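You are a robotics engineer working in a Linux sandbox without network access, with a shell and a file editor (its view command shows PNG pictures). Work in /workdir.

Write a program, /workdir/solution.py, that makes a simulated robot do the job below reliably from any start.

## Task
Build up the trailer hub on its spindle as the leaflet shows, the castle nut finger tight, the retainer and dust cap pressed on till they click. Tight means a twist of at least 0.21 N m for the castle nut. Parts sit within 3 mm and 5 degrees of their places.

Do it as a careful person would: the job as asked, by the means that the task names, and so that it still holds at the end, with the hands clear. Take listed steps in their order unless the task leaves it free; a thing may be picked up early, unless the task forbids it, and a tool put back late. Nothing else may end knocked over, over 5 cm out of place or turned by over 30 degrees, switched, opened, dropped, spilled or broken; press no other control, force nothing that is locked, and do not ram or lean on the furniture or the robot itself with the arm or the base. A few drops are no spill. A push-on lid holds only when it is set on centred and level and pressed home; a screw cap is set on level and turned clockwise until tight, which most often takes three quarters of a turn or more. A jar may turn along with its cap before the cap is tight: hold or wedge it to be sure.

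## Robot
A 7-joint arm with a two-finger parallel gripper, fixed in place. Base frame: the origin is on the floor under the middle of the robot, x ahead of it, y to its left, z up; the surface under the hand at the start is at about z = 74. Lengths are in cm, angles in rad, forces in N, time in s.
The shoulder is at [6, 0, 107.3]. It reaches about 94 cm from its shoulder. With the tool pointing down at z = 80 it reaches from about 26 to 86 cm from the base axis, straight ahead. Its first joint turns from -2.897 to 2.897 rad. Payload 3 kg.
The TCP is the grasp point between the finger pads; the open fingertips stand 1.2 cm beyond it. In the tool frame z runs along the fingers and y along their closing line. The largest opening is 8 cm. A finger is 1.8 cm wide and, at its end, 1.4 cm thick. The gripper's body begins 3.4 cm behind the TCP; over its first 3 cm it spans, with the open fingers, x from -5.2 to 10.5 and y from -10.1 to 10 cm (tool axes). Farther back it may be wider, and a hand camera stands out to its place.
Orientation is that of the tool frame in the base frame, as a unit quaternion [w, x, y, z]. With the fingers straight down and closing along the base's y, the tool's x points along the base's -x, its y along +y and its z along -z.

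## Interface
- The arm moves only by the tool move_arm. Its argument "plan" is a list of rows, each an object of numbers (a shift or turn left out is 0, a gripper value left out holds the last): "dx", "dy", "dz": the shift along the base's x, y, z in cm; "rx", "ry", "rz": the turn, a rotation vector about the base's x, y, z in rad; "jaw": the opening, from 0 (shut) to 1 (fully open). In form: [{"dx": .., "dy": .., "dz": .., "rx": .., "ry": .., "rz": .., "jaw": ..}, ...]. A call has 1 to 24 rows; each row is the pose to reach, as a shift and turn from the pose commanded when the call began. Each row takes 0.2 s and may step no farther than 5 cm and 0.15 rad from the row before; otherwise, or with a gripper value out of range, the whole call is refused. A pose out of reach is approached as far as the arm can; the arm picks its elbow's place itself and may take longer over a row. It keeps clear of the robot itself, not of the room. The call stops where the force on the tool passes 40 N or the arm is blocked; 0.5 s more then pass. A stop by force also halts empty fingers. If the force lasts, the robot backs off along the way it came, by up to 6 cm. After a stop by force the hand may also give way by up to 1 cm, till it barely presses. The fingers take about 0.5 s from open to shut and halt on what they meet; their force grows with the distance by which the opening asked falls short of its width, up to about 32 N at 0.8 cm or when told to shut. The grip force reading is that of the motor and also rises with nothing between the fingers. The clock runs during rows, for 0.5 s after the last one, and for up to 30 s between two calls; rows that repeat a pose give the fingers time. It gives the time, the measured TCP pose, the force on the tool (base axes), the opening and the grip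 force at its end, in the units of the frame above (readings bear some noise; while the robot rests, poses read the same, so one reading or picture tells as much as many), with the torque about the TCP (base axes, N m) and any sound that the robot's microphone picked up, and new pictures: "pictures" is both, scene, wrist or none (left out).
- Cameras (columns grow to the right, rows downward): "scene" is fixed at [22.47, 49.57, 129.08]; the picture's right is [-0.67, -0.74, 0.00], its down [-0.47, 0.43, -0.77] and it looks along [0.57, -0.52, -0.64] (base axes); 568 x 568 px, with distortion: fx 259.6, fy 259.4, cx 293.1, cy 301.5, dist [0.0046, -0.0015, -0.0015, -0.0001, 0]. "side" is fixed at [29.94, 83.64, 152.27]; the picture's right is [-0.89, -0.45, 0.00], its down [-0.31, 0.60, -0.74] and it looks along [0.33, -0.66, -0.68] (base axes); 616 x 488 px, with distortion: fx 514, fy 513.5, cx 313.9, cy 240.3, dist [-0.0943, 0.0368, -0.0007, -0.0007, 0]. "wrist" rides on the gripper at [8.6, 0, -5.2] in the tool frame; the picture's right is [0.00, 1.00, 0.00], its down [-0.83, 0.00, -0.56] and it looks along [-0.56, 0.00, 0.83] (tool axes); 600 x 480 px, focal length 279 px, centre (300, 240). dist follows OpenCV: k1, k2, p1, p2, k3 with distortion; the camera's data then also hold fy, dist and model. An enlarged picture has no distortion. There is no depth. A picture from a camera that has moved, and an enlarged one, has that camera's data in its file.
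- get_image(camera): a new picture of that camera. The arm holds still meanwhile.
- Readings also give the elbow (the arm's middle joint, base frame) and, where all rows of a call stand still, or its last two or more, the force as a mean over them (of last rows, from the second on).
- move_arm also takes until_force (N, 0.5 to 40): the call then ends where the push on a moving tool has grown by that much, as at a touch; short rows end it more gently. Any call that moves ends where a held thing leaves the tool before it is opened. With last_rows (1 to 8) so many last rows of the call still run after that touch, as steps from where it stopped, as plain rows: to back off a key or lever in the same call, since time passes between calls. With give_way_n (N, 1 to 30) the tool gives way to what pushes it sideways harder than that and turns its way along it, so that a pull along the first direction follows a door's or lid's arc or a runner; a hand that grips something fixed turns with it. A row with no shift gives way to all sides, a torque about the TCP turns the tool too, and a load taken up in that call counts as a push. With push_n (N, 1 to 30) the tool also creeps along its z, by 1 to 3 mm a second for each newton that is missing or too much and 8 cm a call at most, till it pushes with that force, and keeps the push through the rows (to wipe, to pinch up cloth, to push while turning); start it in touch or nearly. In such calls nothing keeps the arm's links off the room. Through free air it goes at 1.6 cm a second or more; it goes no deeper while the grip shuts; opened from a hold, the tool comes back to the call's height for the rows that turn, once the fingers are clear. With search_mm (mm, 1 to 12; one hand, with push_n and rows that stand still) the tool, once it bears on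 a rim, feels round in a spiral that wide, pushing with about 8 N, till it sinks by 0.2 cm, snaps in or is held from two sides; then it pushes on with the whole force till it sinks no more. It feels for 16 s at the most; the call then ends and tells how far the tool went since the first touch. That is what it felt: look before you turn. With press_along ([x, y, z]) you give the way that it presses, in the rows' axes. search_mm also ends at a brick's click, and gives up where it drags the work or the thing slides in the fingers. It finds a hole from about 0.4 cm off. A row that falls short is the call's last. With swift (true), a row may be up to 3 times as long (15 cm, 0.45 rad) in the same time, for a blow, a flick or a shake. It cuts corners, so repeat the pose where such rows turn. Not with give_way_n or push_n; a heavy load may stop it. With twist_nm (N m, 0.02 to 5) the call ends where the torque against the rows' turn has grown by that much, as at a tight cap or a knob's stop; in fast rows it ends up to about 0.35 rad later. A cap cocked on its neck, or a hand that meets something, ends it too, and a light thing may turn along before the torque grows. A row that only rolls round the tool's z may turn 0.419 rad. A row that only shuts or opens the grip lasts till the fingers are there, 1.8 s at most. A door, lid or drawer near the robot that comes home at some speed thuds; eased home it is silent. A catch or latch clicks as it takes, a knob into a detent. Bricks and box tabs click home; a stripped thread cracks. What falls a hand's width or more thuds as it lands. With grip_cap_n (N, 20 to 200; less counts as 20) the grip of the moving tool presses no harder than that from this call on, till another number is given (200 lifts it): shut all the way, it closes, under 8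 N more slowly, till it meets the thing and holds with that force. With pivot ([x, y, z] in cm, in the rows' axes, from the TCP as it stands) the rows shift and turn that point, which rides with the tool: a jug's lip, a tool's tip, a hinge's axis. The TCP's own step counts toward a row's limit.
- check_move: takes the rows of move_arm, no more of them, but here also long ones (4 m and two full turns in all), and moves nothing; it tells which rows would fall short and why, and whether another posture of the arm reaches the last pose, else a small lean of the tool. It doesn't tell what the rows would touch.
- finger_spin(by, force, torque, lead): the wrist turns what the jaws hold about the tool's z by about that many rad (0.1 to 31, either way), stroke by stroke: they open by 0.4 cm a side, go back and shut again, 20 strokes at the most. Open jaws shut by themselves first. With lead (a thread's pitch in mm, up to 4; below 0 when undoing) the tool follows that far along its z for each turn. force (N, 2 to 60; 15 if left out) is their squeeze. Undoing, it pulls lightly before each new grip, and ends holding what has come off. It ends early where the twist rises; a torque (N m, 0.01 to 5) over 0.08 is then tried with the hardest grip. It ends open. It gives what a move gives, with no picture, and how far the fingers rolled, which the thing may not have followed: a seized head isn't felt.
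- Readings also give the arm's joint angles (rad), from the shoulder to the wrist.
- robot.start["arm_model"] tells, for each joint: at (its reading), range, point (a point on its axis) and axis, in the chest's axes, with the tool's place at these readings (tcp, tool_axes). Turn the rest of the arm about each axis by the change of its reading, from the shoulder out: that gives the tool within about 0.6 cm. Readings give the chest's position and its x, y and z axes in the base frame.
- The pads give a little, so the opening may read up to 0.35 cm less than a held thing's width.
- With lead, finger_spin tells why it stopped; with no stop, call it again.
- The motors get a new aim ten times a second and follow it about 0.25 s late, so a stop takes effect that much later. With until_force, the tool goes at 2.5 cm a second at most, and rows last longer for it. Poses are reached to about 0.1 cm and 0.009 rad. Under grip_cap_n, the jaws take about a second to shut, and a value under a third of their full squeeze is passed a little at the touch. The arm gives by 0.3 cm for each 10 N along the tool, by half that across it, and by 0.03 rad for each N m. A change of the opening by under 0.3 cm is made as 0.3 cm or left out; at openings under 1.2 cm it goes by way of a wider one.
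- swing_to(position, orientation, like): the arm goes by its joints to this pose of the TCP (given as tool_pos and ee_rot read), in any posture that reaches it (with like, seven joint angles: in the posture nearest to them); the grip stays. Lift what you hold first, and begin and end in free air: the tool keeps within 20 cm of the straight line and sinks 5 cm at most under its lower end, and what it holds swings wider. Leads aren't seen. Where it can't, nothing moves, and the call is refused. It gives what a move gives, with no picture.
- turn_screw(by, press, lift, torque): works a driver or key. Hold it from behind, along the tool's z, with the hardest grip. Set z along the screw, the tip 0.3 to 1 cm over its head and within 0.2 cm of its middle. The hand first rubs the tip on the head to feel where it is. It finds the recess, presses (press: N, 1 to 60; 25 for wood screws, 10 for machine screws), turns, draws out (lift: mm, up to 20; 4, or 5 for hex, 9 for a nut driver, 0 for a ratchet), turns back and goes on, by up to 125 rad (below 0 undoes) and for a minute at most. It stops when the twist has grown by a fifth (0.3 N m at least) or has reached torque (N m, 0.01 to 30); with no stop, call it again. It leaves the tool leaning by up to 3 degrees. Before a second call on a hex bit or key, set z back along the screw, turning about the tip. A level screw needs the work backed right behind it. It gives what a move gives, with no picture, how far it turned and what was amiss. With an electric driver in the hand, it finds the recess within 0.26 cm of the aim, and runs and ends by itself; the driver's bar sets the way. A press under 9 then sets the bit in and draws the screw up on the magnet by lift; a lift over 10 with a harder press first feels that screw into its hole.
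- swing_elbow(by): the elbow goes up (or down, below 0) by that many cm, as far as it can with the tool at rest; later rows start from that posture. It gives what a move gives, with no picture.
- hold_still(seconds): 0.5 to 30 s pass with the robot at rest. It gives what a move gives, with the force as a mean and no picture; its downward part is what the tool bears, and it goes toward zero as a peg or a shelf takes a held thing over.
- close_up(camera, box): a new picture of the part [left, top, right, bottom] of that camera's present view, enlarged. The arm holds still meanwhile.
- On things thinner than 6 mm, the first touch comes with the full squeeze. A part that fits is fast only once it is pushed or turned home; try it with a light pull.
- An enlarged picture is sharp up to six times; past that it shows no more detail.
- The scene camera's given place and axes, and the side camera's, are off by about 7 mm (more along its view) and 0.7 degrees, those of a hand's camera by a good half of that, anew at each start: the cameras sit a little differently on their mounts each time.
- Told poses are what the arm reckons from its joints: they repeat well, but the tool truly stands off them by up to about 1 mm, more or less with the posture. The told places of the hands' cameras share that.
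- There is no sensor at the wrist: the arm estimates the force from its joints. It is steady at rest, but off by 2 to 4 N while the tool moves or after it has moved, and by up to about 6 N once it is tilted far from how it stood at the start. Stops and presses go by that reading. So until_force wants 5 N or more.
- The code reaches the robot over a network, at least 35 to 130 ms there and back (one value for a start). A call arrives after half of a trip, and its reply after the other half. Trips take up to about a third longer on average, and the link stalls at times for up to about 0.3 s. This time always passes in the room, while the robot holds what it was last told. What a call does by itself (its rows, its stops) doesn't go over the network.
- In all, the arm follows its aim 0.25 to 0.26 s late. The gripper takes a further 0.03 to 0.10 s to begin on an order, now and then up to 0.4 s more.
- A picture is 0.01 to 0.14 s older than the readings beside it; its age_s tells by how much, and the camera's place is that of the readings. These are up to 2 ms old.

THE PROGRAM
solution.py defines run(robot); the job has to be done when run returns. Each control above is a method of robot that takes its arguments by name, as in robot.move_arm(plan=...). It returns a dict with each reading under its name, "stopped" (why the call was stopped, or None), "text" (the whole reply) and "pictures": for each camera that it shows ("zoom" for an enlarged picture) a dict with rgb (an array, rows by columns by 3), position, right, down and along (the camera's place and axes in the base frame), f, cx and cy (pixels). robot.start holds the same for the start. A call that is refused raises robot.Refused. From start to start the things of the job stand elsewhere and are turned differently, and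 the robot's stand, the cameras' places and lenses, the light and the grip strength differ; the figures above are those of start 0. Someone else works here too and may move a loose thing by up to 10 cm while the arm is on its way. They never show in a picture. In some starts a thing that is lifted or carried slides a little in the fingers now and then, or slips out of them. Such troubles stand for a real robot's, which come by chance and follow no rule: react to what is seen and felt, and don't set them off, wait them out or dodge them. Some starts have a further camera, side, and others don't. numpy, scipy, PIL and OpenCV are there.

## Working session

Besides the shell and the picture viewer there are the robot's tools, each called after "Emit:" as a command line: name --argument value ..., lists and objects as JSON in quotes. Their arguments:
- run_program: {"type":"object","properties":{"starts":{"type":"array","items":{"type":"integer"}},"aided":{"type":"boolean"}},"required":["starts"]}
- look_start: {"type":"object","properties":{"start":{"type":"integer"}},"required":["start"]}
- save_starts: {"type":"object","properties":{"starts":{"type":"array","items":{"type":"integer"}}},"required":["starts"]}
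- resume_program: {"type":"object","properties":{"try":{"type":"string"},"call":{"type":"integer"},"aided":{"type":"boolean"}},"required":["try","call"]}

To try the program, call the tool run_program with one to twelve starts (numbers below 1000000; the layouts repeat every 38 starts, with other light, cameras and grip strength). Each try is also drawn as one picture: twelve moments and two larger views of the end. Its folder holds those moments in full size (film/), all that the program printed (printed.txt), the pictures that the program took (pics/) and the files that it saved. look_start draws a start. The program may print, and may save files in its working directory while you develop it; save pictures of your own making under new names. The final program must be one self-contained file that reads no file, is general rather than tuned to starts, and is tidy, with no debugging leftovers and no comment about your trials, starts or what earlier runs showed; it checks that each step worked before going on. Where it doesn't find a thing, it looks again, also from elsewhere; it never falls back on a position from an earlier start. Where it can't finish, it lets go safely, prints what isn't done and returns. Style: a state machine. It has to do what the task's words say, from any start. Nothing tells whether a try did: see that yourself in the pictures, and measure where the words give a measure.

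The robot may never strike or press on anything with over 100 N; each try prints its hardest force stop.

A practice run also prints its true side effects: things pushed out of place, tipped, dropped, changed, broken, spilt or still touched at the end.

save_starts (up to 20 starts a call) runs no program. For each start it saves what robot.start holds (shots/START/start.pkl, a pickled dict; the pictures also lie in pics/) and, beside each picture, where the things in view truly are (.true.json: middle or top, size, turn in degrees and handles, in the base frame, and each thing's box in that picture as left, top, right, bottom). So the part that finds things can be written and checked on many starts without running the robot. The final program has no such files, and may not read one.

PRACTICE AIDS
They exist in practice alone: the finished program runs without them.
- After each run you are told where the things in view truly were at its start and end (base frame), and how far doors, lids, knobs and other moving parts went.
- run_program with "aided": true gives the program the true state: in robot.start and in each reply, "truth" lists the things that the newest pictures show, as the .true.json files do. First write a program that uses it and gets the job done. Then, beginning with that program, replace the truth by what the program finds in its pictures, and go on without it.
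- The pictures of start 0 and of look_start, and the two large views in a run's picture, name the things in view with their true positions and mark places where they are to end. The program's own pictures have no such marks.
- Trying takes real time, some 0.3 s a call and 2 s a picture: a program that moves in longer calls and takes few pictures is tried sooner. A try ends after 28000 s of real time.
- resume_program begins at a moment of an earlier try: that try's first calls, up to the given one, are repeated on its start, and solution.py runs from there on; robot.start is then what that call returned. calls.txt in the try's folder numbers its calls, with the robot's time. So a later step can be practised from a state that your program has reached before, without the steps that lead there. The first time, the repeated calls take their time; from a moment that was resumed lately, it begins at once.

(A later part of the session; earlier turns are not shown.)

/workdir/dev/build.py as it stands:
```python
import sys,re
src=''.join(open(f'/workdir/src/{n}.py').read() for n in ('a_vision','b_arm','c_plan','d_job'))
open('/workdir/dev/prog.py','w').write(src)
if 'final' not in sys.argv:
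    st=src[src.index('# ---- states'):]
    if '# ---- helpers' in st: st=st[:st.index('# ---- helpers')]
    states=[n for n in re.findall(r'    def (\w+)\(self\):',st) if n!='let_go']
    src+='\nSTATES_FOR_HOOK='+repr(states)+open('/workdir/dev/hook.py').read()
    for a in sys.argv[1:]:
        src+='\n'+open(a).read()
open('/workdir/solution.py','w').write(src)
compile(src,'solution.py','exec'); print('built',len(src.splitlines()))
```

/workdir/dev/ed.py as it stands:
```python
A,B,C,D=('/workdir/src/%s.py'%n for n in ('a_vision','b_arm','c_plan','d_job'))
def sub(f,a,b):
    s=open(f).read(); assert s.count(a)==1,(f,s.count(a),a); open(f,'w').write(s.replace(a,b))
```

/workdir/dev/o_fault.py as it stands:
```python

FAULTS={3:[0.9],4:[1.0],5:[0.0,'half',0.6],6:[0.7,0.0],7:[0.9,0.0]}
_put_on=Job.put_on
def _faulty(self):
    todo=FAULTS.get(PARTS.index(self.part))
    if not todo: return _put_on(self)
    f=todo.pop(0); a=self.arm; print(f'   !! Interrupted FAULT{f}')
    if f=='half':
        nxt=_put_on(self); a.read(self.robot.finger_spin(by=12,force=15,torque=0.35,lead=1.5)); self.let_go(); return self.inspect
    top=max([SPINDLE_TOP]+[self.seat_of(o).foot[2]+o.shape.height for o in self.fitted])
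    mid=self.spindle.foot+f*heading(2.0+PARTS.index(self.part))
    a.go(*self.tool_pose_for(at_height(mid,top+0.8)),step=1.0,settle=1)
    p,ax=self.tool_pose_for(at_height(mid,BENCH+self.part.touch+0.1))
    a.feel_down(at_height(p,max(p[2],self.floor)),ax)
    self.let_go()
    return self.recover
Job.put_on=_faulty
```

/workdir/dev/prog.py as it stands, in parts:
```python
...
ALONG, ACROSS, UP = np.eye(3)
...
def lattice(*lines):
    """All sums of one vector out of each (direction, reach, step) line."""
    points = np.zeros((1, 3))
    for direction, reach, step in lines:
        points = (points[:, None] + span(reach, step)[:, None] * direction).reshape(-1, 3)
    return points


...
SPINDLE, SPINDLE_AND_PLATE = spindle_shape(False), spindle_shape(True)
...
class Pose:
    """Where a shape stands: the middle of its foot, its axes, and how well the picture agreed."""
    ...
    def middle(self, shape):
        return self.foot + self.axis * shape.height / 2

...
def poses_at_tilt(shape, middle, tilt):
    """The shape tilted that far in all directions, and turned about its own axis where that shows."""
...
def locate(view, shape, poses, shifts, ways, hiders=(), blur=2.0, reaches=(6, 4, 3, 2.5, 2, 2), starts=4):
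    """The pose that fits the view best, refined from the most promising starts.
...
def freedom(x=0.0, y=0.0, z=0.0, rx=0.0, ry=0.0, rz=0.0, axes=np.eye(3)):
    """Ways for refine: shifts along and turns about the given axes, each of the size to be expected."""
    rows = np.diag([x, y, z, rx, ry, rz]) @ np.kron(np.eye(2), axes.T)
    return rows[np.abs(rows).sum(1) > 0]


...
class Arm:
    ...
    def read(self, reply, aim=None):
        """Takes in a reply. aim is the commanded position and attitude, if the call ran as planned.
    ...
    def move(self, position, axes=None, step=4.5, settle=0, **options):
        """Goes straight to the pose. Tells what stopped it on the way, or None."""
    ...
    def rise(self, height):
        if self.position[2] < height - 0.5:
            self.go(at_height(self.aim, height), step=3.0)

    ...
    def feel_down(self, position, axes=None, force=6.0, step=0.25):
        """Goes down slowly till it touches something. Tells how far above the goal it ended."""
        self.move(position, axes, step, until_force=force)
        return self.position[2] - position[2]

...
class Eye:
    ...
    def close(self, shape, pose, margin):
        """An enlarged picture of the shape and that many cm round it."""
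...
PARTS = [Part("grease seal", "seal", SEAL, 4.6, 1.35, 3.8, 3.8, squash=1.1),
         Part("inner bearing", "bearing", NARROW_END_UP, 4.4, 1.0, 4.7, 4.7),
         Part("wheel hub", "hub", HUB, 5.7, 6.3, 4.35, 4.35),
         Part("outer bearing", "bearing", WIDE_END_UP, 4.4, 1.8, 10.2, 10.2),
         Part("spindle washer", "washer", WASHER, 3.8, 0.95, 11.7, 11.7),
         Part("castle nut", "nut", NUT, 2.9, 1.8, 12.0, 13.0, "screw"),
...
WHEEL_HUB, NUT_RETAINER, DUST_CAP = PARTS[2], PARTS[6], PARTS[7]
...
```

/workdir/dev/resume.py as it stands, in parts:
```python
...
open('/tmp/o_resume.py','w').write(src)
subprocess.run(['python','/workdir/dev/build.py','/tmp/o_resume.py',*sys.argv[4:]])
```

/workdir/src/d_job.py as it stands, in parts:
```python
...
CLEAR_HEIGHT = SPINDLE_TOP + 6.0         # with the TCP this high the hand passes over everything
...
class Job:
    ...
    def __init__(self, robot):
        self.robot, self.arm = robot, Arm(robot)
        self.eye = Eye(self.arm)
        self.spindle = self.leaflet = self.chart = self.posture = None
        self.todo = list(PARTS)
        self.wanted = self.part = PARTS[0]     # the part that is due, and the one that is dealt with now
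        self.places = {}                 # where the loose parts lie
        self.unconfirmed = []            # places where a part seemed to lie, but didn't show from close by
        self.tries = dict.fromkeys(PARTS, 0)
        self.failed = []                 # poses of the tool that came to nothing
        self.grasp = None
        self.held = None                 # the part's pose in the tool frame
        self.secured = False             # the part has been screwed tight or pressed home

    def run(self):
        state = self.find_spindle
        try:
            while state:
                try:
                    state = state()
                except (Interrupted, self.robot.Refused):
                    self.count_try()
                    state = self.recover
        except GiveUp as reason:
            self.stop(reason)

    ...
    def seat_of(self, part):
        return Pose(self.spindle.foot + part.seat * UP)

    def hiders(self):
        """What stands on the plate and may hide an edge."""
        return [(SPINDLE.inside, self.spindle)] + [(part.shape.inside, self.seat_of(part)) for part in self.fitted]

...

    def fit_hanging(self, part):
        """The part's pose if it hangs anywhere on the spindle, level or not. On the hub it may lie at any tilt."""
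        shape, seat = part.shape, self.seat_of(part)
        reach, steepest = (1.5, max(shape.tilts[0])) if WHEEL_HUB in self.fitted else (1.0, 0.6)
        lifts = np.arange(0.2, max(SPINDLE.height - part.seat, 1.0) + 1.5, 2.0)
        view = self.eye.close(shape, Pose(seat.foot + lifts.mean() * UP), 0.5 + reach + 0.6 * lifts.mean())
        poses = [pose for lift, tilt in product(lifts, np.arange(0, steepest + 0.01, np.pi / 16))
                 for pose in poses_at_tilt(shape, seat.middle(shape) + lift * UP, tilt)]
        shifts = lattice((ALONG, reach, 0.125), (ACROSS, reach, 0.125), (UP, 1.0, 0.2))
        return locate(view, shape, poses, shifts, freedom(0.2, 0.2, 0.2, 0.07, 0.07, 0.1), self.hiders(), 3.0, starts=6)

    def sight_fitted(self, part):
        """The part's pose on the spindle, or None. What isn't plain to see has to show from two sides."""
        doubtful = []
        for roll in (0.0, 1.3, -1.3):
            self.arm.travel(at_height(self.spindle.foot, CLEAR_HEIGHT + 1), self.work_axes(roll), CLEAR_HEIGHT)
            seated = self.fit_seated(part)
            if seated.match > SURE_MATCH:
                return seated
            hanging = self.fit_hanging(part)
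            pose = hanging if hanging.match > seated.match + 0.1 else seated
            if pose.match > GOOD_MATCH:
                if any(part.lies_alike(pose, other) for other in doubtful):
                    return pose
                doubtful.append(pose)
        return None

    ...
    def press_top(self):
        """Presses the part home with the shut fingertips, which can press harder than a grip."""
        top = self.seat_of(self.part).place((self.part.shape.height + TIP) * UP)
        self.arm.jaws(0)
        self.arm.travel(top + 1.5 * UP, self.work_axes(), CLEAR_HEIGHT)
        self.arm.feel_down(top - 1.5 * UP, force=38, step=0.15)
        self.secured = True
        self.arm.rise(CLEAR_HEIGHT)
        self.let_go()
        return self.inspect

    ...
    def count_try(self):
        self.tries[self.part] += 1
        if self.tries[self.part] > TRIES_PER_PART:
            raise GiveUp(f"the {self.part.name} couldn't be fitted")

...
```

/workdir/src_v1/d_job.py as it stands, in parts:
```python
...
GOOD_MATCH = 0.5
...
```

```bash
cd /workdir && cat > /tmp/e1.py <<'EOF'
import sys; sys.path.insert(0,'/workdir/dev')
from ed import *
s=open(D).read()
i=s.index('    def fit_hanging'); j=s.index('    def sight_fitted')
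s=s[:i]+'''    def fit_hanging(self, part, tilts=(0.0, 0.2, 0.4, 0.6), reach=1.0, lowest=1.0):
        """The part's pose if it hangs anywhere on the spindle at one of these tilts."""
        shape, seat = part.shape, self.seat_of(part)
        lifts = np.arange(lowest, max(SPINDLE.height - part.seat, 0.5) + 1.5, 2.0)
        view = self.eye.close(shape, Pose(seat.foot + lifts.mean() * UP), 0.5 + reach + 0.6 * lifts.mean())
        poses = [pose for lift, tilt in product(lifts, tilts)
                 for pose in poses_at_tilt(shape, seat.middle(shape) + lift * UP, tilt)]
        shifts = lattice((ALONG, reach, 0.125), (ACROSS, reach, 0.125), (UP, 1.0, 0.2))
        return locate(view, shape, poses, shifts, freedom(0.2, 0.2, 0.2, 0.07, 0.07, 0.1), self.hiders(), 3.0, starts=6)

'''+s[j:]
open(D,'w').write(s)
sub(D,'''            pose = hanging if hanging.match > seated.match + 0.1 else seated
            if pose.match > GOOD_MATCH:
''','''            pose = hanging if hanging.match > seated.match + 0.1 else seated
            if pose.match < GOOD_MATCH and part in self.lost and WHEEL_HUB in self.fitted:
                pose = self.fit_hanging(part, np.arange(4, 17) * np.pi / 16, 1.5, 0.2)    # it may be wedged in the hub
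            if pose.match > GOOD_MATCH:
''')
sub(D,'''        self.tries = dict.fromkeys(PARTS, 0)
''','''        self.lost = set()                # parts that have had to be hunted for
        self.tries = dict.fromkeys(PARTS, 0)
''')
sub(D,'''        self.count_try()
        if self.sight_fitted(part):
''','''        self.count_try()
        self.lost.add(part)
        if self.sight_fitted(part):
''')
EOF
python /tmp/e1.py && python dev/build.py && cat dev/lab.py | head -60; cat dev/resume.py; sed -n 268,280p src/d_job.py
```

```text
built 1621
import sys,importlib,types,time; sys.path.insert(0,'/workdir/dev')
from show import *
from prog import *
import prog
np.set_printoptions(precision=2,suppress=True,linewidth=180)
def view_of(l,mount=None):
    pic=dict(l['pic']); pic['rgb']=rgb(l)
    return View(pic,(l['mount'] if 'mount' in l else l['fits'][0]['mount']) if mount is None else mount)
def hand_of(l): return Pose(np.array(l['p'],float),Rotation.from_quat(np.roll(l['q'],-1)).as_matrix())
def overlay(v,shape,pose,hiders=(),k=1):
    im=cv2.resize(v.rgb,None,fx=k,fy=k,interpolation=cv2.INTER_CUBIC)
    for p in (v.project(pose.place(v.visible(shape,pose,hiders)[0]))+0.5)*k-0.5: cv2.circle(im,(int(p[0]*8),int(p[1]*8)),10,(0,255,255),-1,cv2.LINE_AA,3)
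    return im[::-1,::-1]
def job_of(l):
    j=Job.__new__(Job); v=view_of(l)
    j.eye=types.SimpleNamespace(close=lambda *a:v,wide=lambda:v,mount=v.mount)
    h=hand_of(l); j.arm=types.SimpleNamespace(pose=h,opening=l.get('opening'),axes=h.axes,position=h.foot)
    j.failed=[]; j.tries=dict.fromkeys(PARTS,0)
    if 'spindle' in l:
        j.spindle=Pose(*l['spindle']); j.todo=[PARTS[k] for k in l['todo']]; j.part=PARTS[l['part']]
        j.places={PARTS[k]:Pose(*p) for k,p in l['places'].items()}; j.held=l['held'] and Pose(*l['held'])
        j.leaflet=None if l['leaflet'] is None else Pose(l['leaflet'],j.spindle.axes)
    else:
        j.spindle=Pose(np.array([0,0,74.])); j.todo=list(PARTS); j.places={}
    return j,v
KEY=['seal','bearing','hub','bearing','washer','castle','retainer','cap']
def truth_of(l,part,near):
    ts=[t for t in l['truth'] or [] if KEY[PARTS.index(part)] in t['name'] and 'rest' not in t['name']]
    return min(ts,key=lambda t:np.linalg.norm(near-t['centre'])) if ts else None
def runs(pat): return [d.split('/')[-1] for d in sorted(glob.glob('/workdir/runs/'+pat))]
def load(run):
    L=pickle.load(open('/workdir/runs/'+run+'/log.pkl','rb'))
    for i,l in enumerate(L): l['i']=i; l['run']=run
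    return L
"""resume.py RUN CALL STATE [extra overrides]: dev build that restores the job's knowledge as at that call."""
import sys,pickle,subprocess,numpy as np
run,call,state=sys.argv[1],int(sys.argv[2]),sys.argv[3]
L=pickle.load(open(f'/workdir/runs/{run}/log.pkl','rb'))
off=sum(1 for _ in open(f'/workdir/runs/{run}/calls.txt'))-max(x['n'] for x in L); off=int(__import__('os').environ.get('OFF',0))
e=next((e for e in L if e['n']>=call-off),L[-1])
A=lambda x:'np.array(%r)'%np.asarray(x).tolist()
src=f'''
def _restore(self):
    self.eye.mount[:]={A(e['mount'])}
    self.spindle=Pose({A(e['spindle'][0])},{A(e['spindle'][1])})
    self.leaflet=Pose({A(e['leaflet'])},self.spindle.axes)
    self.todo=[PARTS[k] for k in {e['todo']}]; self.wanted=self.todo[0]; self.part=PARTS[{e['part']}]
    self.places={{{', '.join(f'PARTS[{k}]:Pose({A(f)},{A(a)})' for k,(f,a) in e['places'].items())}}}
    self.posture=np.array({next(x for x in L if (x['state'] or '').startswith('survey'))['joints']['joint angles']})
    _LAST['job']=self
    return self.{state}
Job.find_spindle=_restore
'''
open('/tmp/o_resume.py','w').write(src)
subprocess.run(['python','/workdir/dev/build.py','/tmp/o_resume.py',*sys.argv[4:]])
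            with suppress(Interrupted):
                self.arm.travel(position, tool_axes(facing + roll), position[2])
                sighting = self.sight_spindle(1.0 if len(sightings) < 3 else 0.4)
                if sighting[1].match > FAINT_MATCH:
                    sightings.append(sighting)
                    self.spindle = self.eye.calibrate(sightings)
        if len(sightings) < 4:
            raise Interrupted("the spindle couldn't be measured")
        return self.survey

    def survey(self):
        """Looks over the bench, from further places as long as a part is missing."""
        for viewpoint in VIEWPOINTS:
```

```bash
cd /workdir && sed -i 's/^FAULTS=.*/FAULTS={6:[0.0],7:[0.9,0.0]}/' dev/o_fault.py && python dev/resume.py 061_start76 327 survey dev/o_fault.py && sed -n 320,330p runs/061_start76/calls.txt | cut -c1-200; cat dev/hook.py
```

```text
built 1651
320 591.6 s move_arm
321 592.6 s move_arm
322 593.5 s move_arm
323 596.1 s move_arm
324 596.2 s close_up
325 598.9 s move_arm
326 600.2 s swing_to
327 600.2 s get_image
328 601.6 s move_arm
329 603.5 s move_arm
330 605.1 s move_arm


# ======== development hook (never part of the final program)
import pickle as _pk, time as _tm
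np.set_printoptions(precision=2, suppress=True, linewidth=200)
_LOG = []
CPU_GUARD = 700
_OUT = open('dev.txt', 'w'); _print = print; _BRIEF = []


def print(*a):
    line = ' '.join(map(str, a)); _OUT.write(line + '\n'); _OUT.flush()
    if line.startswith(('Stopped', 'The hub', 'END')): _print(line[:200])


_LAST = {}
_NAMES = {id(v): k for k, v in list(globals().items()) if isinstance(v, Shape)}
_TRUE = {"SEAL": "seal", "NARROW_END_UP": "bearing", "WIDE_END_UP": "bearing", "HUB": "hub", "WASHER": "washer", "NUT": "castle", "RETAINER": "retainer", "CAP": "cap"}


def _snap():
    j = _LAST.get('job')
    if not j or not j.spindle: return {}
    return dict(mount=j.eye.mount.copy(), spindle=(j.spindle.foot.copy(), j.spindle.axes.copy()), todo=[PARTS.index(p) for p in j.todo], part=PARTS.index(j.part),
                places={PARTS.index(p): (q.foot.copy(), q.axes.copy()) for p, q in j.places.items()}, leaflet=j.leaflet and j.leaflet.foot.copy(),
                held=j.held and (j.held.foot.copy(), j.held.axes.copy()), opening=j.arm.opening)


class _Spy:
    def __init__(s, robot):
        s._r = robot; s.start = robot.start; s.Refused = robot.Refused; s.n = 0

    def __getattr__(s, name):
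        f = getattr(s._r, name)

        def call(**kw):
            if _tm.process_time() > CPU_GUARD: raise SystemError('cpu guard')
            try:
                r = f(**kw)
            except s._r.Refused as e:
                print('   REFUSED', name, str(e)[:200]); raise
            s.n += 1; _LAST['n'] = s.n
            if 'tool_pos' in r: _LAST['r'] = r
            if name in ('get_image', 'close_up'):
                pic = dict(list(r['pictures'].values())[0])
                pic['rgb'] = cv2.imencode('.png', pic['rgb'])[1]
                _LOG.append(dict(pic=pic, **_snap(), truth=r.get('truth'), n=s.n, state=_LAST.get('state'), fits=[],
                                 joints={k: v for k, v in _LAST.get('r', s.start).items() if 'joint' in k or 'elbow' in k or k == 'time'}, p=_LAST.get('r', s.start)['tool_pos'], q=_LAST.get('r', s.start)['ee_rot']))
            else:
                odd = {k: v for k, v in r.items() if k in ('stopped', 'heard', 'fingers rolled') and v or 'reach' in k}
                if odd or 'push_n' in kw or name == 'finger_spin':
                    print('     ', s.n, name, {k: v for k, v in kw.items() if k != 'plan'}, 'p', r['tool_pos'], 'F', r['force'], 'op', r['opening'], str(odd).replace("'stopped': ", '').replace('stopped in ', '').replace('the force on the tool changed by as much as was asked', 'touch').replace('; the commanded pose is now the measured one', '')[:70])
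            return r
        return call


_locate = locate
_QUIET = [0]


def _note(view, shape, out, hiders, tag):
    name = _NAMES.get(id(shape), '?'); e = _LOG[-1]; note = ''
    if e['truth'] and name in _TRUE:
        ts = [t for t in e['truth'] if _TRUE[name] in t['name'] and 'rest' not in t['name']]
        if ts:
            mid = out.middle(shape)
            t = min(ts, key=lambda t: np.linalg.norm(mid - t['centre']))
            note = f"err {mid - t['centre']} true tilt {t.get('tilt')}"
    e['fits'].append(dict(shape=name, foot=out.foot.copy(), axes=out.axes.copy(), match=out.match, mount=view.mount.copy(),
                          px=view.project(out.place(view.visible(shape, out, hiders)[0]))))
    print(f"    {tag}[{len(_LOG) - 1}] {name} {out.foot} tilt {np.degrees(out.tilt):.1f} m {out.match:.2f} {note}")


def locate(view, shape, poses, shifts, ways, hiders=(), *a, **kw):
    out = _locate(view, shape, poses, shifts, ways, hiders, *a, **kw)
    if not _QUIET[0]: _note(view, shape, out, hiders, 'fit')
    return out


_fit_resting = Job.fit_resting


def _resting(self, view, part, point, reach, tilts):
    _QUIET[0] = 1
    try: out = _fit_resting(self, view, part, point, reach, tilts)
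    finally: _QUIET[0] = 0
    _note(view, part.shape, out, self.hiders(), 'fit' if len(tilts) == 1 else 'fallen')
    return out


Job.fit_resting = _resting


def _wrap(name):
    f = getattr(Job, name)

    def state(self):
        _LAST['job'] = self
        _LAST['state'] = name + ' ' + (self.part.name if self.part else '')
        r = _LAST.get('r', {})
        print(f"[{_LAST.get('n')}] t={r.get('time')} {_LAST['state']} p {self.arm.position} op {self.arm.opening}" + (f" held {self.held.foot} {self.held.axes[:, 2]}" if self.held else ''))
        try:
            return f(self)
        except (Interrupted, GiveUp) as e:
            print('   !!', type(e).__name__, e); raise
        finally:
            if name == 'calibrate': print('    mount', self.eye.mount * [1, 1, 1, 100, 100, 100], 'spindle', self.spindle.foot, round(self.spindle.yaw, 3))
            if name == 'approach' and self.grasp: g = self.grasp; print(f"    grasp roll {wrap(attitude(self.arm.position, g.axes)[2] - bearing(self.arm.position)):.2f} tilt {np.arcsin(-g.axes[2, 0]):.2f} shift {g.shift} cost {g.cost:.1f} direct {g.direct}")
            if name == 'survey' and self.leaflet and 'leaf' not in _LAST: _LAST['leaf'] = 1; print('    leaflet', self.spindle.local(self.leaflet.foot))
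    setattr(Job, name, state)


for _n in STATES_FOR_HOOK:
    _wrap(_n)


def run(robot):
    job = Job(_Spy(robot))
    try:
        job.run()
    finally:
        print('END t', _LAST.get('r', {}).get('time'), 'calls', _LAST.get('n'), 'pictures', len(_LOG), 'cpu', round(_tm.process_time()))
        _pk.dump(_LOG, open('log.pkl', 'wb'))
```

Emit:
resume_program --try "061_start76" --call 327 --aided true

```text
start 76: the program ran to its end; ended at 715 s after 83 calls; force stops 0; side effects: hub inner was dropped, not set down; hub outer was dropped, not set down; hub body was dropped, not set down; picture: runs/084_start76/film.png
truly, at the start (base frame, cm): grease seal middle [65.9, 40.1, 74.4], turned -76.0 degrees; taper bearing middle [54.8, 38.3, 74.7], turned -135.0 degrees; wheel hub middle [78.3, 21.4, 78.0], turned 174.0 degrees; taper bearing middle [53.0, 20.4, 74.8], turned 64.0 degrees; spindle washer middle [68.8, 8.3, 75.7], turned 73.0 degrees; castle nut middle [72.1, 47.2, 74.9], turned 79.0 degrees; nut retainer middle [51.6, 10.5, 74.5], turned 12.0 degrees; dust cap middle [79.3, 34.3, 75.6], turned 13.0 degrees
truly, at the end (base frame, cm): grease seal middle [68.0, 25.0, 78.2], turned -104.0 degrees; taper bearing middle [68.0, 25.0, 79.5], turned 158.0 degrees; wheel hub middle [68.0, 25.0, 82.4], turned 20.0 degrees; taper bearing middle [68.0, 25.0, 85.0], turned 60.0 degrees; spindle washer middle [68.0, 25.0, 85.9], turned 63.0 degrees; castle nut middle [68.0, 25.0, 86.9], turned 51.0 degrees; nut retainer middle [68.0, 25.0, 88.0], turned 7.0 degrees; dust cap middle [68.0, 25.0, 87.4], turned 174.0 degrees; washer rest middle [68.8, 8.3, 74.8], turned -16.0 degrees; leaflet middle [100.6, 30.0, 87.3],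 turned -90.0 degrees
The hub is built up.
END t 715.3 calls 83 pictures 14 cpu 9
```

```bash
cd /workdir && ls runs/061_start76 runs/084_start76; grep -n "DROP\|!!" runs/061_start76/dev.txt | head -20; cat dev/o_drop.py; cat runs/084_start76/dev.txt | cut -c1-200; tail -5 runs/061_start76/printed.txt
```

```text
runs/061_start76:
calls.txt
dev.txt
film
film.png
log.pkl
pics
printed.txt
solution.py

runs/084_start76:
calls.txt
dev.txt
film
film.png
log.pkl
pics
printed.txt
solution.py
44:   !! Interrupted DROP11
58:   !! Interrupted stopped in row 5: the held thing left the tool; the commanded pose is now the measured one
96:   !! Interrupted DROP6
122:   !! Interrupted DROP8
158:   !! Interrupted DROP14
236:   !! Interrupted DROP17

_RNG=[None]; _DROPPED=set(); DROP_P=0.7; SEED=1
_carry=Job.carry
def _dropping(self):
    a=self.arm
    if _RNG[0] is None: _RNG[0]=np.random.default_rng(int(abs(self.spindle.foot[0]*1000+self.eye.mount[0]*1e5))+SEED)
    g=_RNG[0]
    if self.part not in _DROPPED:
        _DROPPED.add(self.part)
        if g.random()<(0.25 if self.part is WHEEL_HUB else DROP_P):
            h=self.carrying_height; a.rise(h); f=g.uniform(0.2,1.0)
            goal=a.position+f*(at_height(self.spindle.foot,h)-a.position)
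            way=goal-a.position; n=int(np.linalg.norm(way)/4)+3
            rows=[dict(zip(('dx','dy','dz'),map(float,way*k/n))) for k in range(1,n+1)]
            rows[-2]['jaw']=min(1.0,(self.part.width+1.5)/8)
            a.read(self.robot.move_arm(plan=rows)); a.jaws(0)
            print(f'   !! Interrupted DROP{level_distance(a.position,self.spindle.foot):.0f}')
            raise Interrupted('test')
    return _carry(self)
Job.carry=_dropping
[1] t=None survey castle nut p [ 44.09  24.95 110.09] op 5.2
    leaflet [22.5 -0.   0. ]
[3] t=601.6 choose castle nut p [ 44.1   24.95 109.97] op 5.2
[3] t=601.6 approach nut retainer p [ 44.1   24.95 109.97] op 5.2
    fit[2] RETAINER [51.51 10.44 74.02] tilt 0.0 m 0.89 err [-0.09 -0.06  0.04] true tilt 0
    grasp roll -0.00 tilt -0.00 shift [0.   0.   0.83] cost 0.0 direct True
[7] t=606.9 grip nut retainer p [51.42 10.52 82.48] op 5.2
    fit[3] RETAINER [51.53 10.44 73.96] tilt 0.0 m 0.95 err [-0.07 -0.06 -0.02] true tilt 0
[13] t=615.9 carry nut retainer p [51.51 10.51 77.27] op 3.2 held [-0.    0.    1.36] [ 0. -0. -1.]
    fit[4] RETAINER [68.03 24.95 90.73] tilt 0.1 m 0.99 err [ 0.03 -0.05 -0.05] true tilt 0
   !! Interrupted FAULT0.0
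[20] t=625.6 recover nut retainer p [68.1  24.98 89.23] op 5.59
[22] t=627.4 inspect nut retainer p [68.05 24.99 93.11] op 5.59
    fit[5] RETAINER [68.14 24.93 87.72] tilt 5.1 m 0.94 err [-0.01 -0.16  0.04] true tilt 5
[24] t=628.5 take_off nut retainer p [68.02 24.93 94.11] op 5.59
[31] t=638.6 carry nut retainer p [68.22 25.   91.1 ] op 3.12 held [0.14 0.01 1.36] [-0.09 -0.02 -1.  ]
    fit[6] RETAINER [67.8  24.84 90.8 ] tilt 2.6 m 0.96 err [-0.03 -0.07  0.02] true tilt 3
[34] t=640.5 put_on nut retainer p [68.03 24.96 92.16] op 3.12 held [ 0.26 -0.02  1.36] [ 0.05  0.   -1.  ]
      36 move_arm {'until_force': 6} p [68.29, 25.1, 88.9] F [-1.4, 1.2, -0.3] op 3.12 {"row 6: touch; the commanded pose now lies on the row's line, as far 
[36] t=645.1 press nut retainer p [68.29 25.1  88.9 ] op 3.12 held [ 0.26 -0.02  1.36] [ 0.05  0.   -1.  ]
      37 move_arm {'push_n': 10, 'press_along': [0, 0, -1], 'give_way_n': 3} p [68.31, 25.12, 88.88] F [-3.3, 0.9, 9.9] op 3.12 {}
      38 move_arm {'push_n': 20, 'press_along': [0, 0, -1], 'give_way_n': 3} p [68.31, 25.13, 88.86] F [-3.9, -0.4, 20.1] op 3.12 {}
      39 move_arm {'push_n': 30, 'press_along': [0, 0, -1], 'give_way_n': 3} p [68.35, 25.12, 87.84] F [-3.1, -0.2, 28.0] op 3.17 {'heard': 'snap'}
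      40 move_arm {'push_n': 1, 'press_along': [0, 0, -1], 'give_way_n': 3} p [68.34, 25.12, 87.84] F [2.6, 3.5, 0.9] op 3.17 {}
[40] t=653.8 release nut retainer p [68.34 25.12 87.84] op 3.17 held [ 0.26 -0.02  1.36] [ 0.05  0.   -1.  ]
[42] t=655.6 inspect nut retainer p [68.25 25.04 87.73] op 5.56
    fit[7] RETAINER [67.96 24.95 87.46] tilt 0.1 m 0.92 err [-0.04 -0.05 -0.02] true tilt 0
[45] t=657.7 survey nut retainer p [67.99 24.96 94.09] op 5.56
[47] t=660.6 choose nut retainer p [ 43.98  24.98 109.99] op 5.56
[47] t=660.6 approach dust cap p [ 43.98  24.98 109.99] op 5.56
    fit[9] CAP [79.4  34.25 73.99] tilt 0.0 m 0.97 err [ 0.1  -0.05 -0.01] true tilt 0
    grasp roll 3.14 tilt -0.22 shift [0.  0.  0.8] cost 3.6 direct True
[52] t=670.5 grip dust cap p [79.18 34.17 83.43] op 6.68
    fit[10] CAP [79.39 34.31 73.94] tilt 0.0 m 0.96 err [ 0.09  0.01 -0.06] true tilt 0
[58] t=679.3 carry dust cap p [79.35 34.32 78.25] op 4.6 held [-0.52 -0.    2.27] [ 0.22  0.   -0.98]
    fit[11] CAP [68.65 25.1  90.09] tilt 12.5 m 0.96 err [ 0.03 -0.02 -0.15] true tilt 13
   !! Interrupted FAULT0.9
      64 move_arm {'until_force': 6.0} p [67.13, 25.3, 90.79] F [-1.1, 0.7, 0.9] op 4.6 {"row 6: touch; the commanded pose now lies on the row's line, as far 
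[66] t=693.4 recover dust cap p [67.14 25.3  90.79] op 7.02
[68] t=694.9 inspect dust cap p [67.1  25.28 93.03] op 7.02
    fit[12] CAP [68.05 24.97 85.89] tilt 0.1 m 0.97 err [ 0.05 -0.02 -0.11] true tilt 0
[70] t=696.3 press_top dust cap p [68.02 24.98 94.17] op 7.02
      74 move_arm {'until_force': 38} p [68.11, 24.99, 90.26] F [-9.1, -1.7, 26.9] op 0.0 {'heard': 'snap'}
   !! Interrupted the pose is out of reach
[75] t=705.2 recover dust cap p [68.11 24.93 91.41] op 0.0
[80] t=711.3 inspect dust cap p [ 44.07  24.9  110.06] op 6.99
    fit[13] CAP [68.04 24.95 85.76] tilt 0.3 m 0.93 err [ 0.05 -0.05 -0.04] true tilt 0
[82] t=713.7 finish dust cap p [68.02 24.98 94.1 ] op 6.99
The hub is built up.
END t 715.3 calls 83 pictures 14 cpu 9
The hub is built up.
END t 735.9 calls 420 pictures 104 cpu 58
```

```bash
cd /workdir && cat > /tmp/e1.py <<'EOF'
import sys; sys.path.insert(0,'/workdir/dev')
from ed import *
sub(D,'''        self.arm.feel_down(top - 1.5 * UP, force=38, step=0.15)
        self.secured = True
        self.arm.rise(CLEAR_HEIGHT)
''','''        self.arm.feel_down(top - 2.0 * UP, force=38, step=0.15)
        self.secured = True
        self.arm.move(top + 5.0 * UP)
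''')
EOF
python /tmp/e1.py && sed -i 's/^FAULTS=.*/FAULTS={6:[0.7,0.0],7:[1.3,0.0]}/' dev/o_fault.py && python dev/resume.py 061_start76 327 survey dev/o_fault.py
```

```text
built 1651
```

Emit:
resume_program --try "061_start76" --call 327 --aided true

```text
start 76: the program crashed; ended at 1380 s after 244 calls; force stops 1, the hardest at 40 N; side effects: hub inner was dropped, not set down; hub outer was dropped, not set down; hub body was dropped, not set down; picture: runs/085_start76/film.png
truly, at the start (base frame, cm): grease seal middle [65.9, 40.1, 74.4], turned -76.0 degrees; taper bearing middle [54.8, 38.3, 74.7], turned -135.0 degrees; wheel hub middle [78.3, 21.4, 78.0], turned 174.0 degrees; taper bearing middle [53.0, 20.4, 74.8], turned 64.0 degrees; spindle washer middle [68.8, 8.3, 75.7], turned 73.0 degrees; castle nut middle [72.1, 47.2, 74.9], turned 79.0 degrees; nut retainer middle [51.6, 10.5, 74.5], turned 12.0 degrees; dust cap middle [79.3, 34.3, 75.6], turned 13.0 degrees
truly, at the end (base frame, cm): wheel hub middle [68.0, 25.0, 82.4], turned 20.0 degrees; taper bearing middle [68.0, 25.0, 85.0], turned 60.0 degrees; spindle washer middle [68.0, 25.0, 85.9], turned 63.0 degrees; castle nut middle [68.0, 25.0, 86.9], turned 51.0 degrees; dust cap middle [68.0, 25.0, 87.6], turned -90.0 degrees; washer rest middle [68.8, 8.3, 74.8], turned -16.0 degrees; leaflet middle [100.6, 30.0, 87.3], turned -90.0 degrees
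END t 1341.5 calls 244 pictures 97 cpu 722
Traceback (most recent call last):
  File "solution.py", line 1618, in run
    job.run()
    ~~~~~~~^^
  File "solution.py", line 954, in run
    state = state()
  File "solution.py", line 1601, in state
    return f(self)
  File "solution.py", line 1241, in approach
    self.arm.jaws(part.opening)
    ~~~~~~~~~~~~~^^^^^^^^^^^^^^
  File "solution.py", line 547, in jaws
    self.read(self.robot.move_arm(plan=[{"jaw": float(np.clip(opening / 8, 0, 1))}]), self.aim)
              ~~~~~~~~~~~~~~~~~~~^^^^^^^^^^^^^^^^^^^^^^^^^^^^^^^^^^^^^^^^^^^^^^^^^^^
  File "solution.py", line 1535, in call
    if _tm.process_time() > CPU_GUARD: raise SystemError('cpu guard')
                                       ^^^^^^^^^^^^^^^^^^^^^^^^^^^^^^
SystemError: cpu guard
```

```bash
cd /workdir; cut -c1-190 runs/085_start76/dev.txt | grep -v "fallen\[\|  fit\[.* m 0\.[0-3]" | head -150
```

```text
[1] t=None survey castle nut p [ 44.06  24.97 110.09] op 5.2
    leaflet [22.5 -0.   0. ]
[3] t=601.5 choose castle nut p [ 44.07  24.97 109.96] op 5.2
[3] t=601.5 approach nut retainer p [ 44.07  24.97 109.96] op 5.2
    fit[2] RETAINER [51.49 10.44 74.02] tilt 0.0 m 0.92 err [-0.11 -0.06  0.04] true tilt 0
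    grasp roll -0.00 tilt -0.00 shift [0.   0.   0.83] cost 0.0 direct True
[7] t=606.6 grip nut retainer p [51.45 10.56 82.46] op 5.2
    fit[3] RETAINER [51.51 10.46 73.97] tilt 0.0 m 0.98 err [-0.09 -0.04 -0.01] true tilt 0
[13] t=615.0 carry nut retainer p [51.48 10.45 77.26] op 3.2 held [ 0.02 -0.    1.35] [-0.  0. -1.]
    fit[4] RETAINER [68.06 24.92 90.75] tilt 0.6 m 0.98 err [-0.04 -0.08 -0.03] true tilt 0
   !! Interrupted FAULT0.7
[20] t=624.1 recover nut retainer p [67.96 25.64 89.2 ] op 5.59
[22] t=625.9 inspect nut retainer p [67.96 25.64 93.15] op 5.59
    fit[8] RETAINER [68.18 24.39 87.62] tilt 22.3 m 0.41 err [ 0.7  -2.07  0.6 ] true tilt 52
[31] t=651.9 survey nut retainer p [68.06 24.97 94.13] op 5.59
[54] t=745.9 hunt nut retainer p [ 34.96   7.79 109.98] op 5.59
    fit[29] RETAINER [67.71 25.74 87.19] tilt 52.2 m 0.91 err [-0.01 -0.17  0.01] true tilt 52
    fit[32] RETAINER [67.77 25.22 87.7 ] tilt 53.4 m 0.91 err [ 0.04 -0.68  0.51] true tilt 52
    fit[35] RETAINER [67.74 25.84 87.22] tilt 52.1 m 0.91 err [ 0.02 -0.07  0.04] true tilt 52
[66] t=810.0 inspect nut retainer p [68.02 24.98 94.13] op 5.59
    fit[38] RETAINER [67.71 25.75 87.19] tilt 52.2 m 0.87 err [-0.02 -0.16  0.01] true tilt 52
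    fit[41] RETAINER [67.77 25.24 87.68] tilt 53.1 m 0.93 err [ 0.05 -0.66  0.49] true tilt 52
[74] t=871.6 take_off nut retainer p [68.08 24.94 94.16] op 5.59
[82] t=921.9 set_down nut retainer p [67.74 25.62 90.07] op 3.12 held [-0.39  0.    0.31] [ 0.8 -0.  -0.6]
      87 move_arm {'until_force': 6} p [48.87, 32.57, 75.44] F [1.3, 2.3, 0.2] op 3.12 {"row 15: touch; the commanded pose now lies on the row's line, as far
[90] t=936.3 survey nut retainer p [50.75 33.99 77.2 ] op 5.62
    fit[43] RETAINER [47.88 31.77 74.09] tilt 0.0 m 0.74 err [-0.02 -0.13  0.11] true tilt 0
[94] t=941.6 choose nut retainer p [ 44.07  24.91 109.97] op 5.62
[94] t=941.6 approach nut retainer p [ 44.07  24.91 109.97] op 5.62
    fit[44] RETAINER [47.88 31.8  74.  ] tilt 0.0 m 0.94 err [-0.02 -0.1   0.02] true tilt 0
    grasp roll -0.00 tilt -0.00 shift [0.   0.   0.83] cost 0.0 direct True
[98] t=948.0 grip nut retainer p [47.87 31.78 82.42] op 5.3
    fit[45] RETAINER [47.87 31.77 73.95] tilt 0.0 m 0.97 err [-0.03 -0.13 -0.03] true tilt 0
[104] t=957.0 carry nut retainer p [47.87 31.73 77.3 ] op 3.12 held [-0.03 -0.    1.33] [ 0.  0. -1.]
    fit[46] RETAINER [68.11 24.96 90.75] tilt 0.1 m 0.97 err [ 0.01 -0.04 -0.03] true tilt 0
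   !! Interrupted FAULT0.0
[111] t=966.0 recover nut retainer p [68.02 24.95 89.25] op 5.64
[113] t=967.8 inspect nut retainer p [67.95 24.95 93.12] op 5.64
    fit[47] RETAINER [68.2  24.92 87.73] tilt 5.3 m 0.93 err [-0.06 -0.08  0.05] true tilt 5
[115] t=968.9 take_off nut retainer p [67.97 24.94 94.05] op 5.64
[122] t=979.0 carry nut retainer p [68.29 24.92 91.12] op 3.2 held [0.13 0.   1.38] [-0.09 -0.01 -1.  ]
    fit[48] RETAINER [67.9  24.9  90.69] tilt 5.7 m 0.99 err [-0.05 -0.09 -0.1 ] true tilt 6
[125] t=981.2 put_on nut retainer p [68.07 24.99 92.15] op 3.2 held [ 0.19 -0.02  1.46] [-0.09 -0.   -1.  ]
      127 move_arm {'until_force': 6} p [68.05, 24.97, 89.01] F [0.5, -0.5, -0.4] op 3.2 {"row 6: touch; the commanded pose now lies on the row's line, as far 
[127] t=986.0 press nut retainer p [68.05 24.97 89.01] op 3.2 held [ 0.19 -0.02  1.46] [-0.09 -0.   -1.  ]
      128 move_arm {'push_n': 10, 'press_along': [0, 0, -1], 'give_way_n': 3} p [68.06, 24.98, 88.99] F [-1.4, -1.0, 9.1] op 3.2 {}
      129 move_arm {'push_n': 20, 'press_along': [0, 0, -1], 'give_way_n': 3} p [68.06, 25.02, 88.85] F [-1.2, -1.4, 19.2] op 3.2 {}
      130 move_arm {'push_n': 30, 'press_along': [0, 0, -1], 'give_way_n': 3} p [68.04, 25.02, 87.79] F [-1.0, 0.5, 25.2] op 3.28 {'heard': 'snap'}
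      131 move_arm {'push_n': 1, 'press_along': [0, 0, -1], 'give_way_n': 3} p [68.04, 25.02, 87.8] F [4.8, 1.5, 0.7] op 3.28 {}
[131] t=994.7 release nut retainer p [68.04 25.02 87.8 ] op 3.28 held [ 0.19 -0.02  1.46] [-0.09 -0.   -1.  ]
[133] t=996.6 inspect nut retainer p [67.91 24.99 87.67] op 5.59
    fit[49] RETAINER [67.96 24.93 87.47] tilt 0.1 m 0.95 err [-0.04 -0.07 -0.01] true tilt 0
[136] t=998.9 survey nut retainer p [68.06 24.98 94.09] op 5.59
[139] t=1002.9 choose nut retainer p [ 43.99  24.93 109.95] op 5.59
[139] t=1002.9 approach dust cap p [ 43.99  24.93 109.95] op 5.59
    grasp roll 3.14 tilt -0.22 shift [0.  0.  0.8] cost 3.6 direct True
[144] t=1013.2 survey dust cap p [79.2  34.21 83.49] op 6.68
    fit[53] CAP [73.94 36.52 74.05] tilt 0.0 m 1.00 err [-0.16 -0.18  0.05] true tilt 0
[149] t=1029.7 choose dust cap p [ 44.08  24.96 109.98] op 6.68
[149] t=1029.7 approach dust cap p [ 44.08  24.96 109.98] op 6.68
    fit[54] CAP [74.11 36.58 74.01] tilt 0.0 m 0.93 err [ 0.01 -0.12  0.01] true tilt 0
    grasp roll 1.57 tilt -0.78 shift [0.  0.  0.8] cost 6.5 direct False
[154] t=1038.6 grip dust cap p [73.95 36.47 83.44] op 6.68
    fit[55] CAP [74.13 36.64 73.95] tilt 0.0 m 0.94 err [ 0.03 -0.06 -0.05] true tilt 0
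[160] t=1047.5 set_down dust cap p [74.14 36.58 78.34] op 4.63 held [-1.72  0.01  1.71] [ 0.7  -0.   -0.71]
      164 move_arm {'until_force': 6} p [48.93, 35.14, 76.31] F [1.9, 3.0, -0.1] op 4.63 {"row 15: touch; the commanded pose now lies on the row's line, as far
[167] t=1061.5 survey dust cap p [50.57 36.54 78.4 ] op 7.02
    fit[57] CAP [48.92 35.07 74.09] tilt 0.0 m 0.99 err [ 0.02 -0.13  0.09] true tilt 0
[171] t=1066.2 choose dust cap p [ 44.11  24.98 110.  ] op 7.02
[171] t=1066.2 approach dust cap p [ 44.11  24.98 110.  ] op 7.02
    fit[58] CAP [48.94 35.1  73.96] tilt 0.0 m 0.99 err [ 0.04 -0.1  -0.04] true tilt 0
    grasp roll -0.00 tilt 0.22 shift [0.  0.  0.8] cost 0.9 direct True
[175] t=1072.1 grip dust cap p [48.92 35.07 83.47] op 6.73
    fit[59] CAP [48.95 35.11 73.96] tilt 0.0 m 0.97 err [ 0.05 -0.09 -0.04] true tilt 0
[181] t=1081.0 carry dust cap p [49.02 35.07 78.36] op 4.63 held [ 0.59 -0.    2.38] [-0.22  0.   -0.98]
    fit[60] CAP [67.55 24.66 90.16] tilt 12.0 m 0.82 err [-0.04 -0.11 -0.07] true tilt 13
   !! Interrupted FAULT1.3
      186 move_arm {'until_force': 6.0} p [66.89, 25.6, 90.92] F [-0.2, 0.7, 0.9] op 4.63 {"row 6: touch; the commanded pose now lies on the row's line, as far 
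[188] t=1090.5 recover dust cap p [66.95 25.53 90.92] op 7.02
[190] t=1092.1 inspect dust cap p [66.88 25.57 93.05] op 7.02
    fit[62] CAP [67.73 24.52 86.85] tilt 35.1 m 0.46 err [ 0.67  0.16 -0.84] true tilt 36
[199] t=1111.2 survey dust cap p [68.1  24.97 94.1 ] op 7.02
[216] t=1184.7 choose dust cap p [ 66.1   24.96 109.95] op 7.02
[216] t=1184.7 approach dust cap p [ 66.1   24.96 109.95] op 7.02
      219 move_arm {} p [63.51, 20.53, 89.93] F [-2.2, 1.2, -1.5] op 6.71 {'row 3: the force on the tool passed its limit at 40 N (the readings 
   !! Interrupted stopped in row 3: the force on the tool passed its limit at 40 N (the readings are from after the stop); the commanded pose is now the measured one
    grasp roll -0.08 tilt 0.42 shift [-0.77 -0.2   0.  ] cost 50.9 direct False
[219] t=1230.1 recover dust cap p [63.51 20.53 89.93] op 6.71
[221] t=1231.9 survey dust cap p [63.47 20.44 93.08] op 7.02
[223] t=1234.1 choose dust cap p [ 44.04  24.95 110.01] op 7.02
[223] t=1234.1 approach dust cap p [ 44.04  24.95 110.01] op 7.02
    grasp roll 0.68 tilt 0.11 shift [-4.77  0.01  2.6 ] cost 55.7 direct False
[227] t=1240.0 survey dust cap p [59.48 20.62 85.99] op 6.71
[244] t=1341.5 choose dust cap p [ 66.09  24.95 109.99] op 6.71
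[244] t=1341.5 approach dust cap p [ 66.09  24.95 109.99] op 6.71
    grasp roll 0.65 tilt 0.11 shift [-4.77  0.01  2.6 ] cost 55.7 direct False
END t 1341.5 calls 244 pictures 97 cpu 722
```

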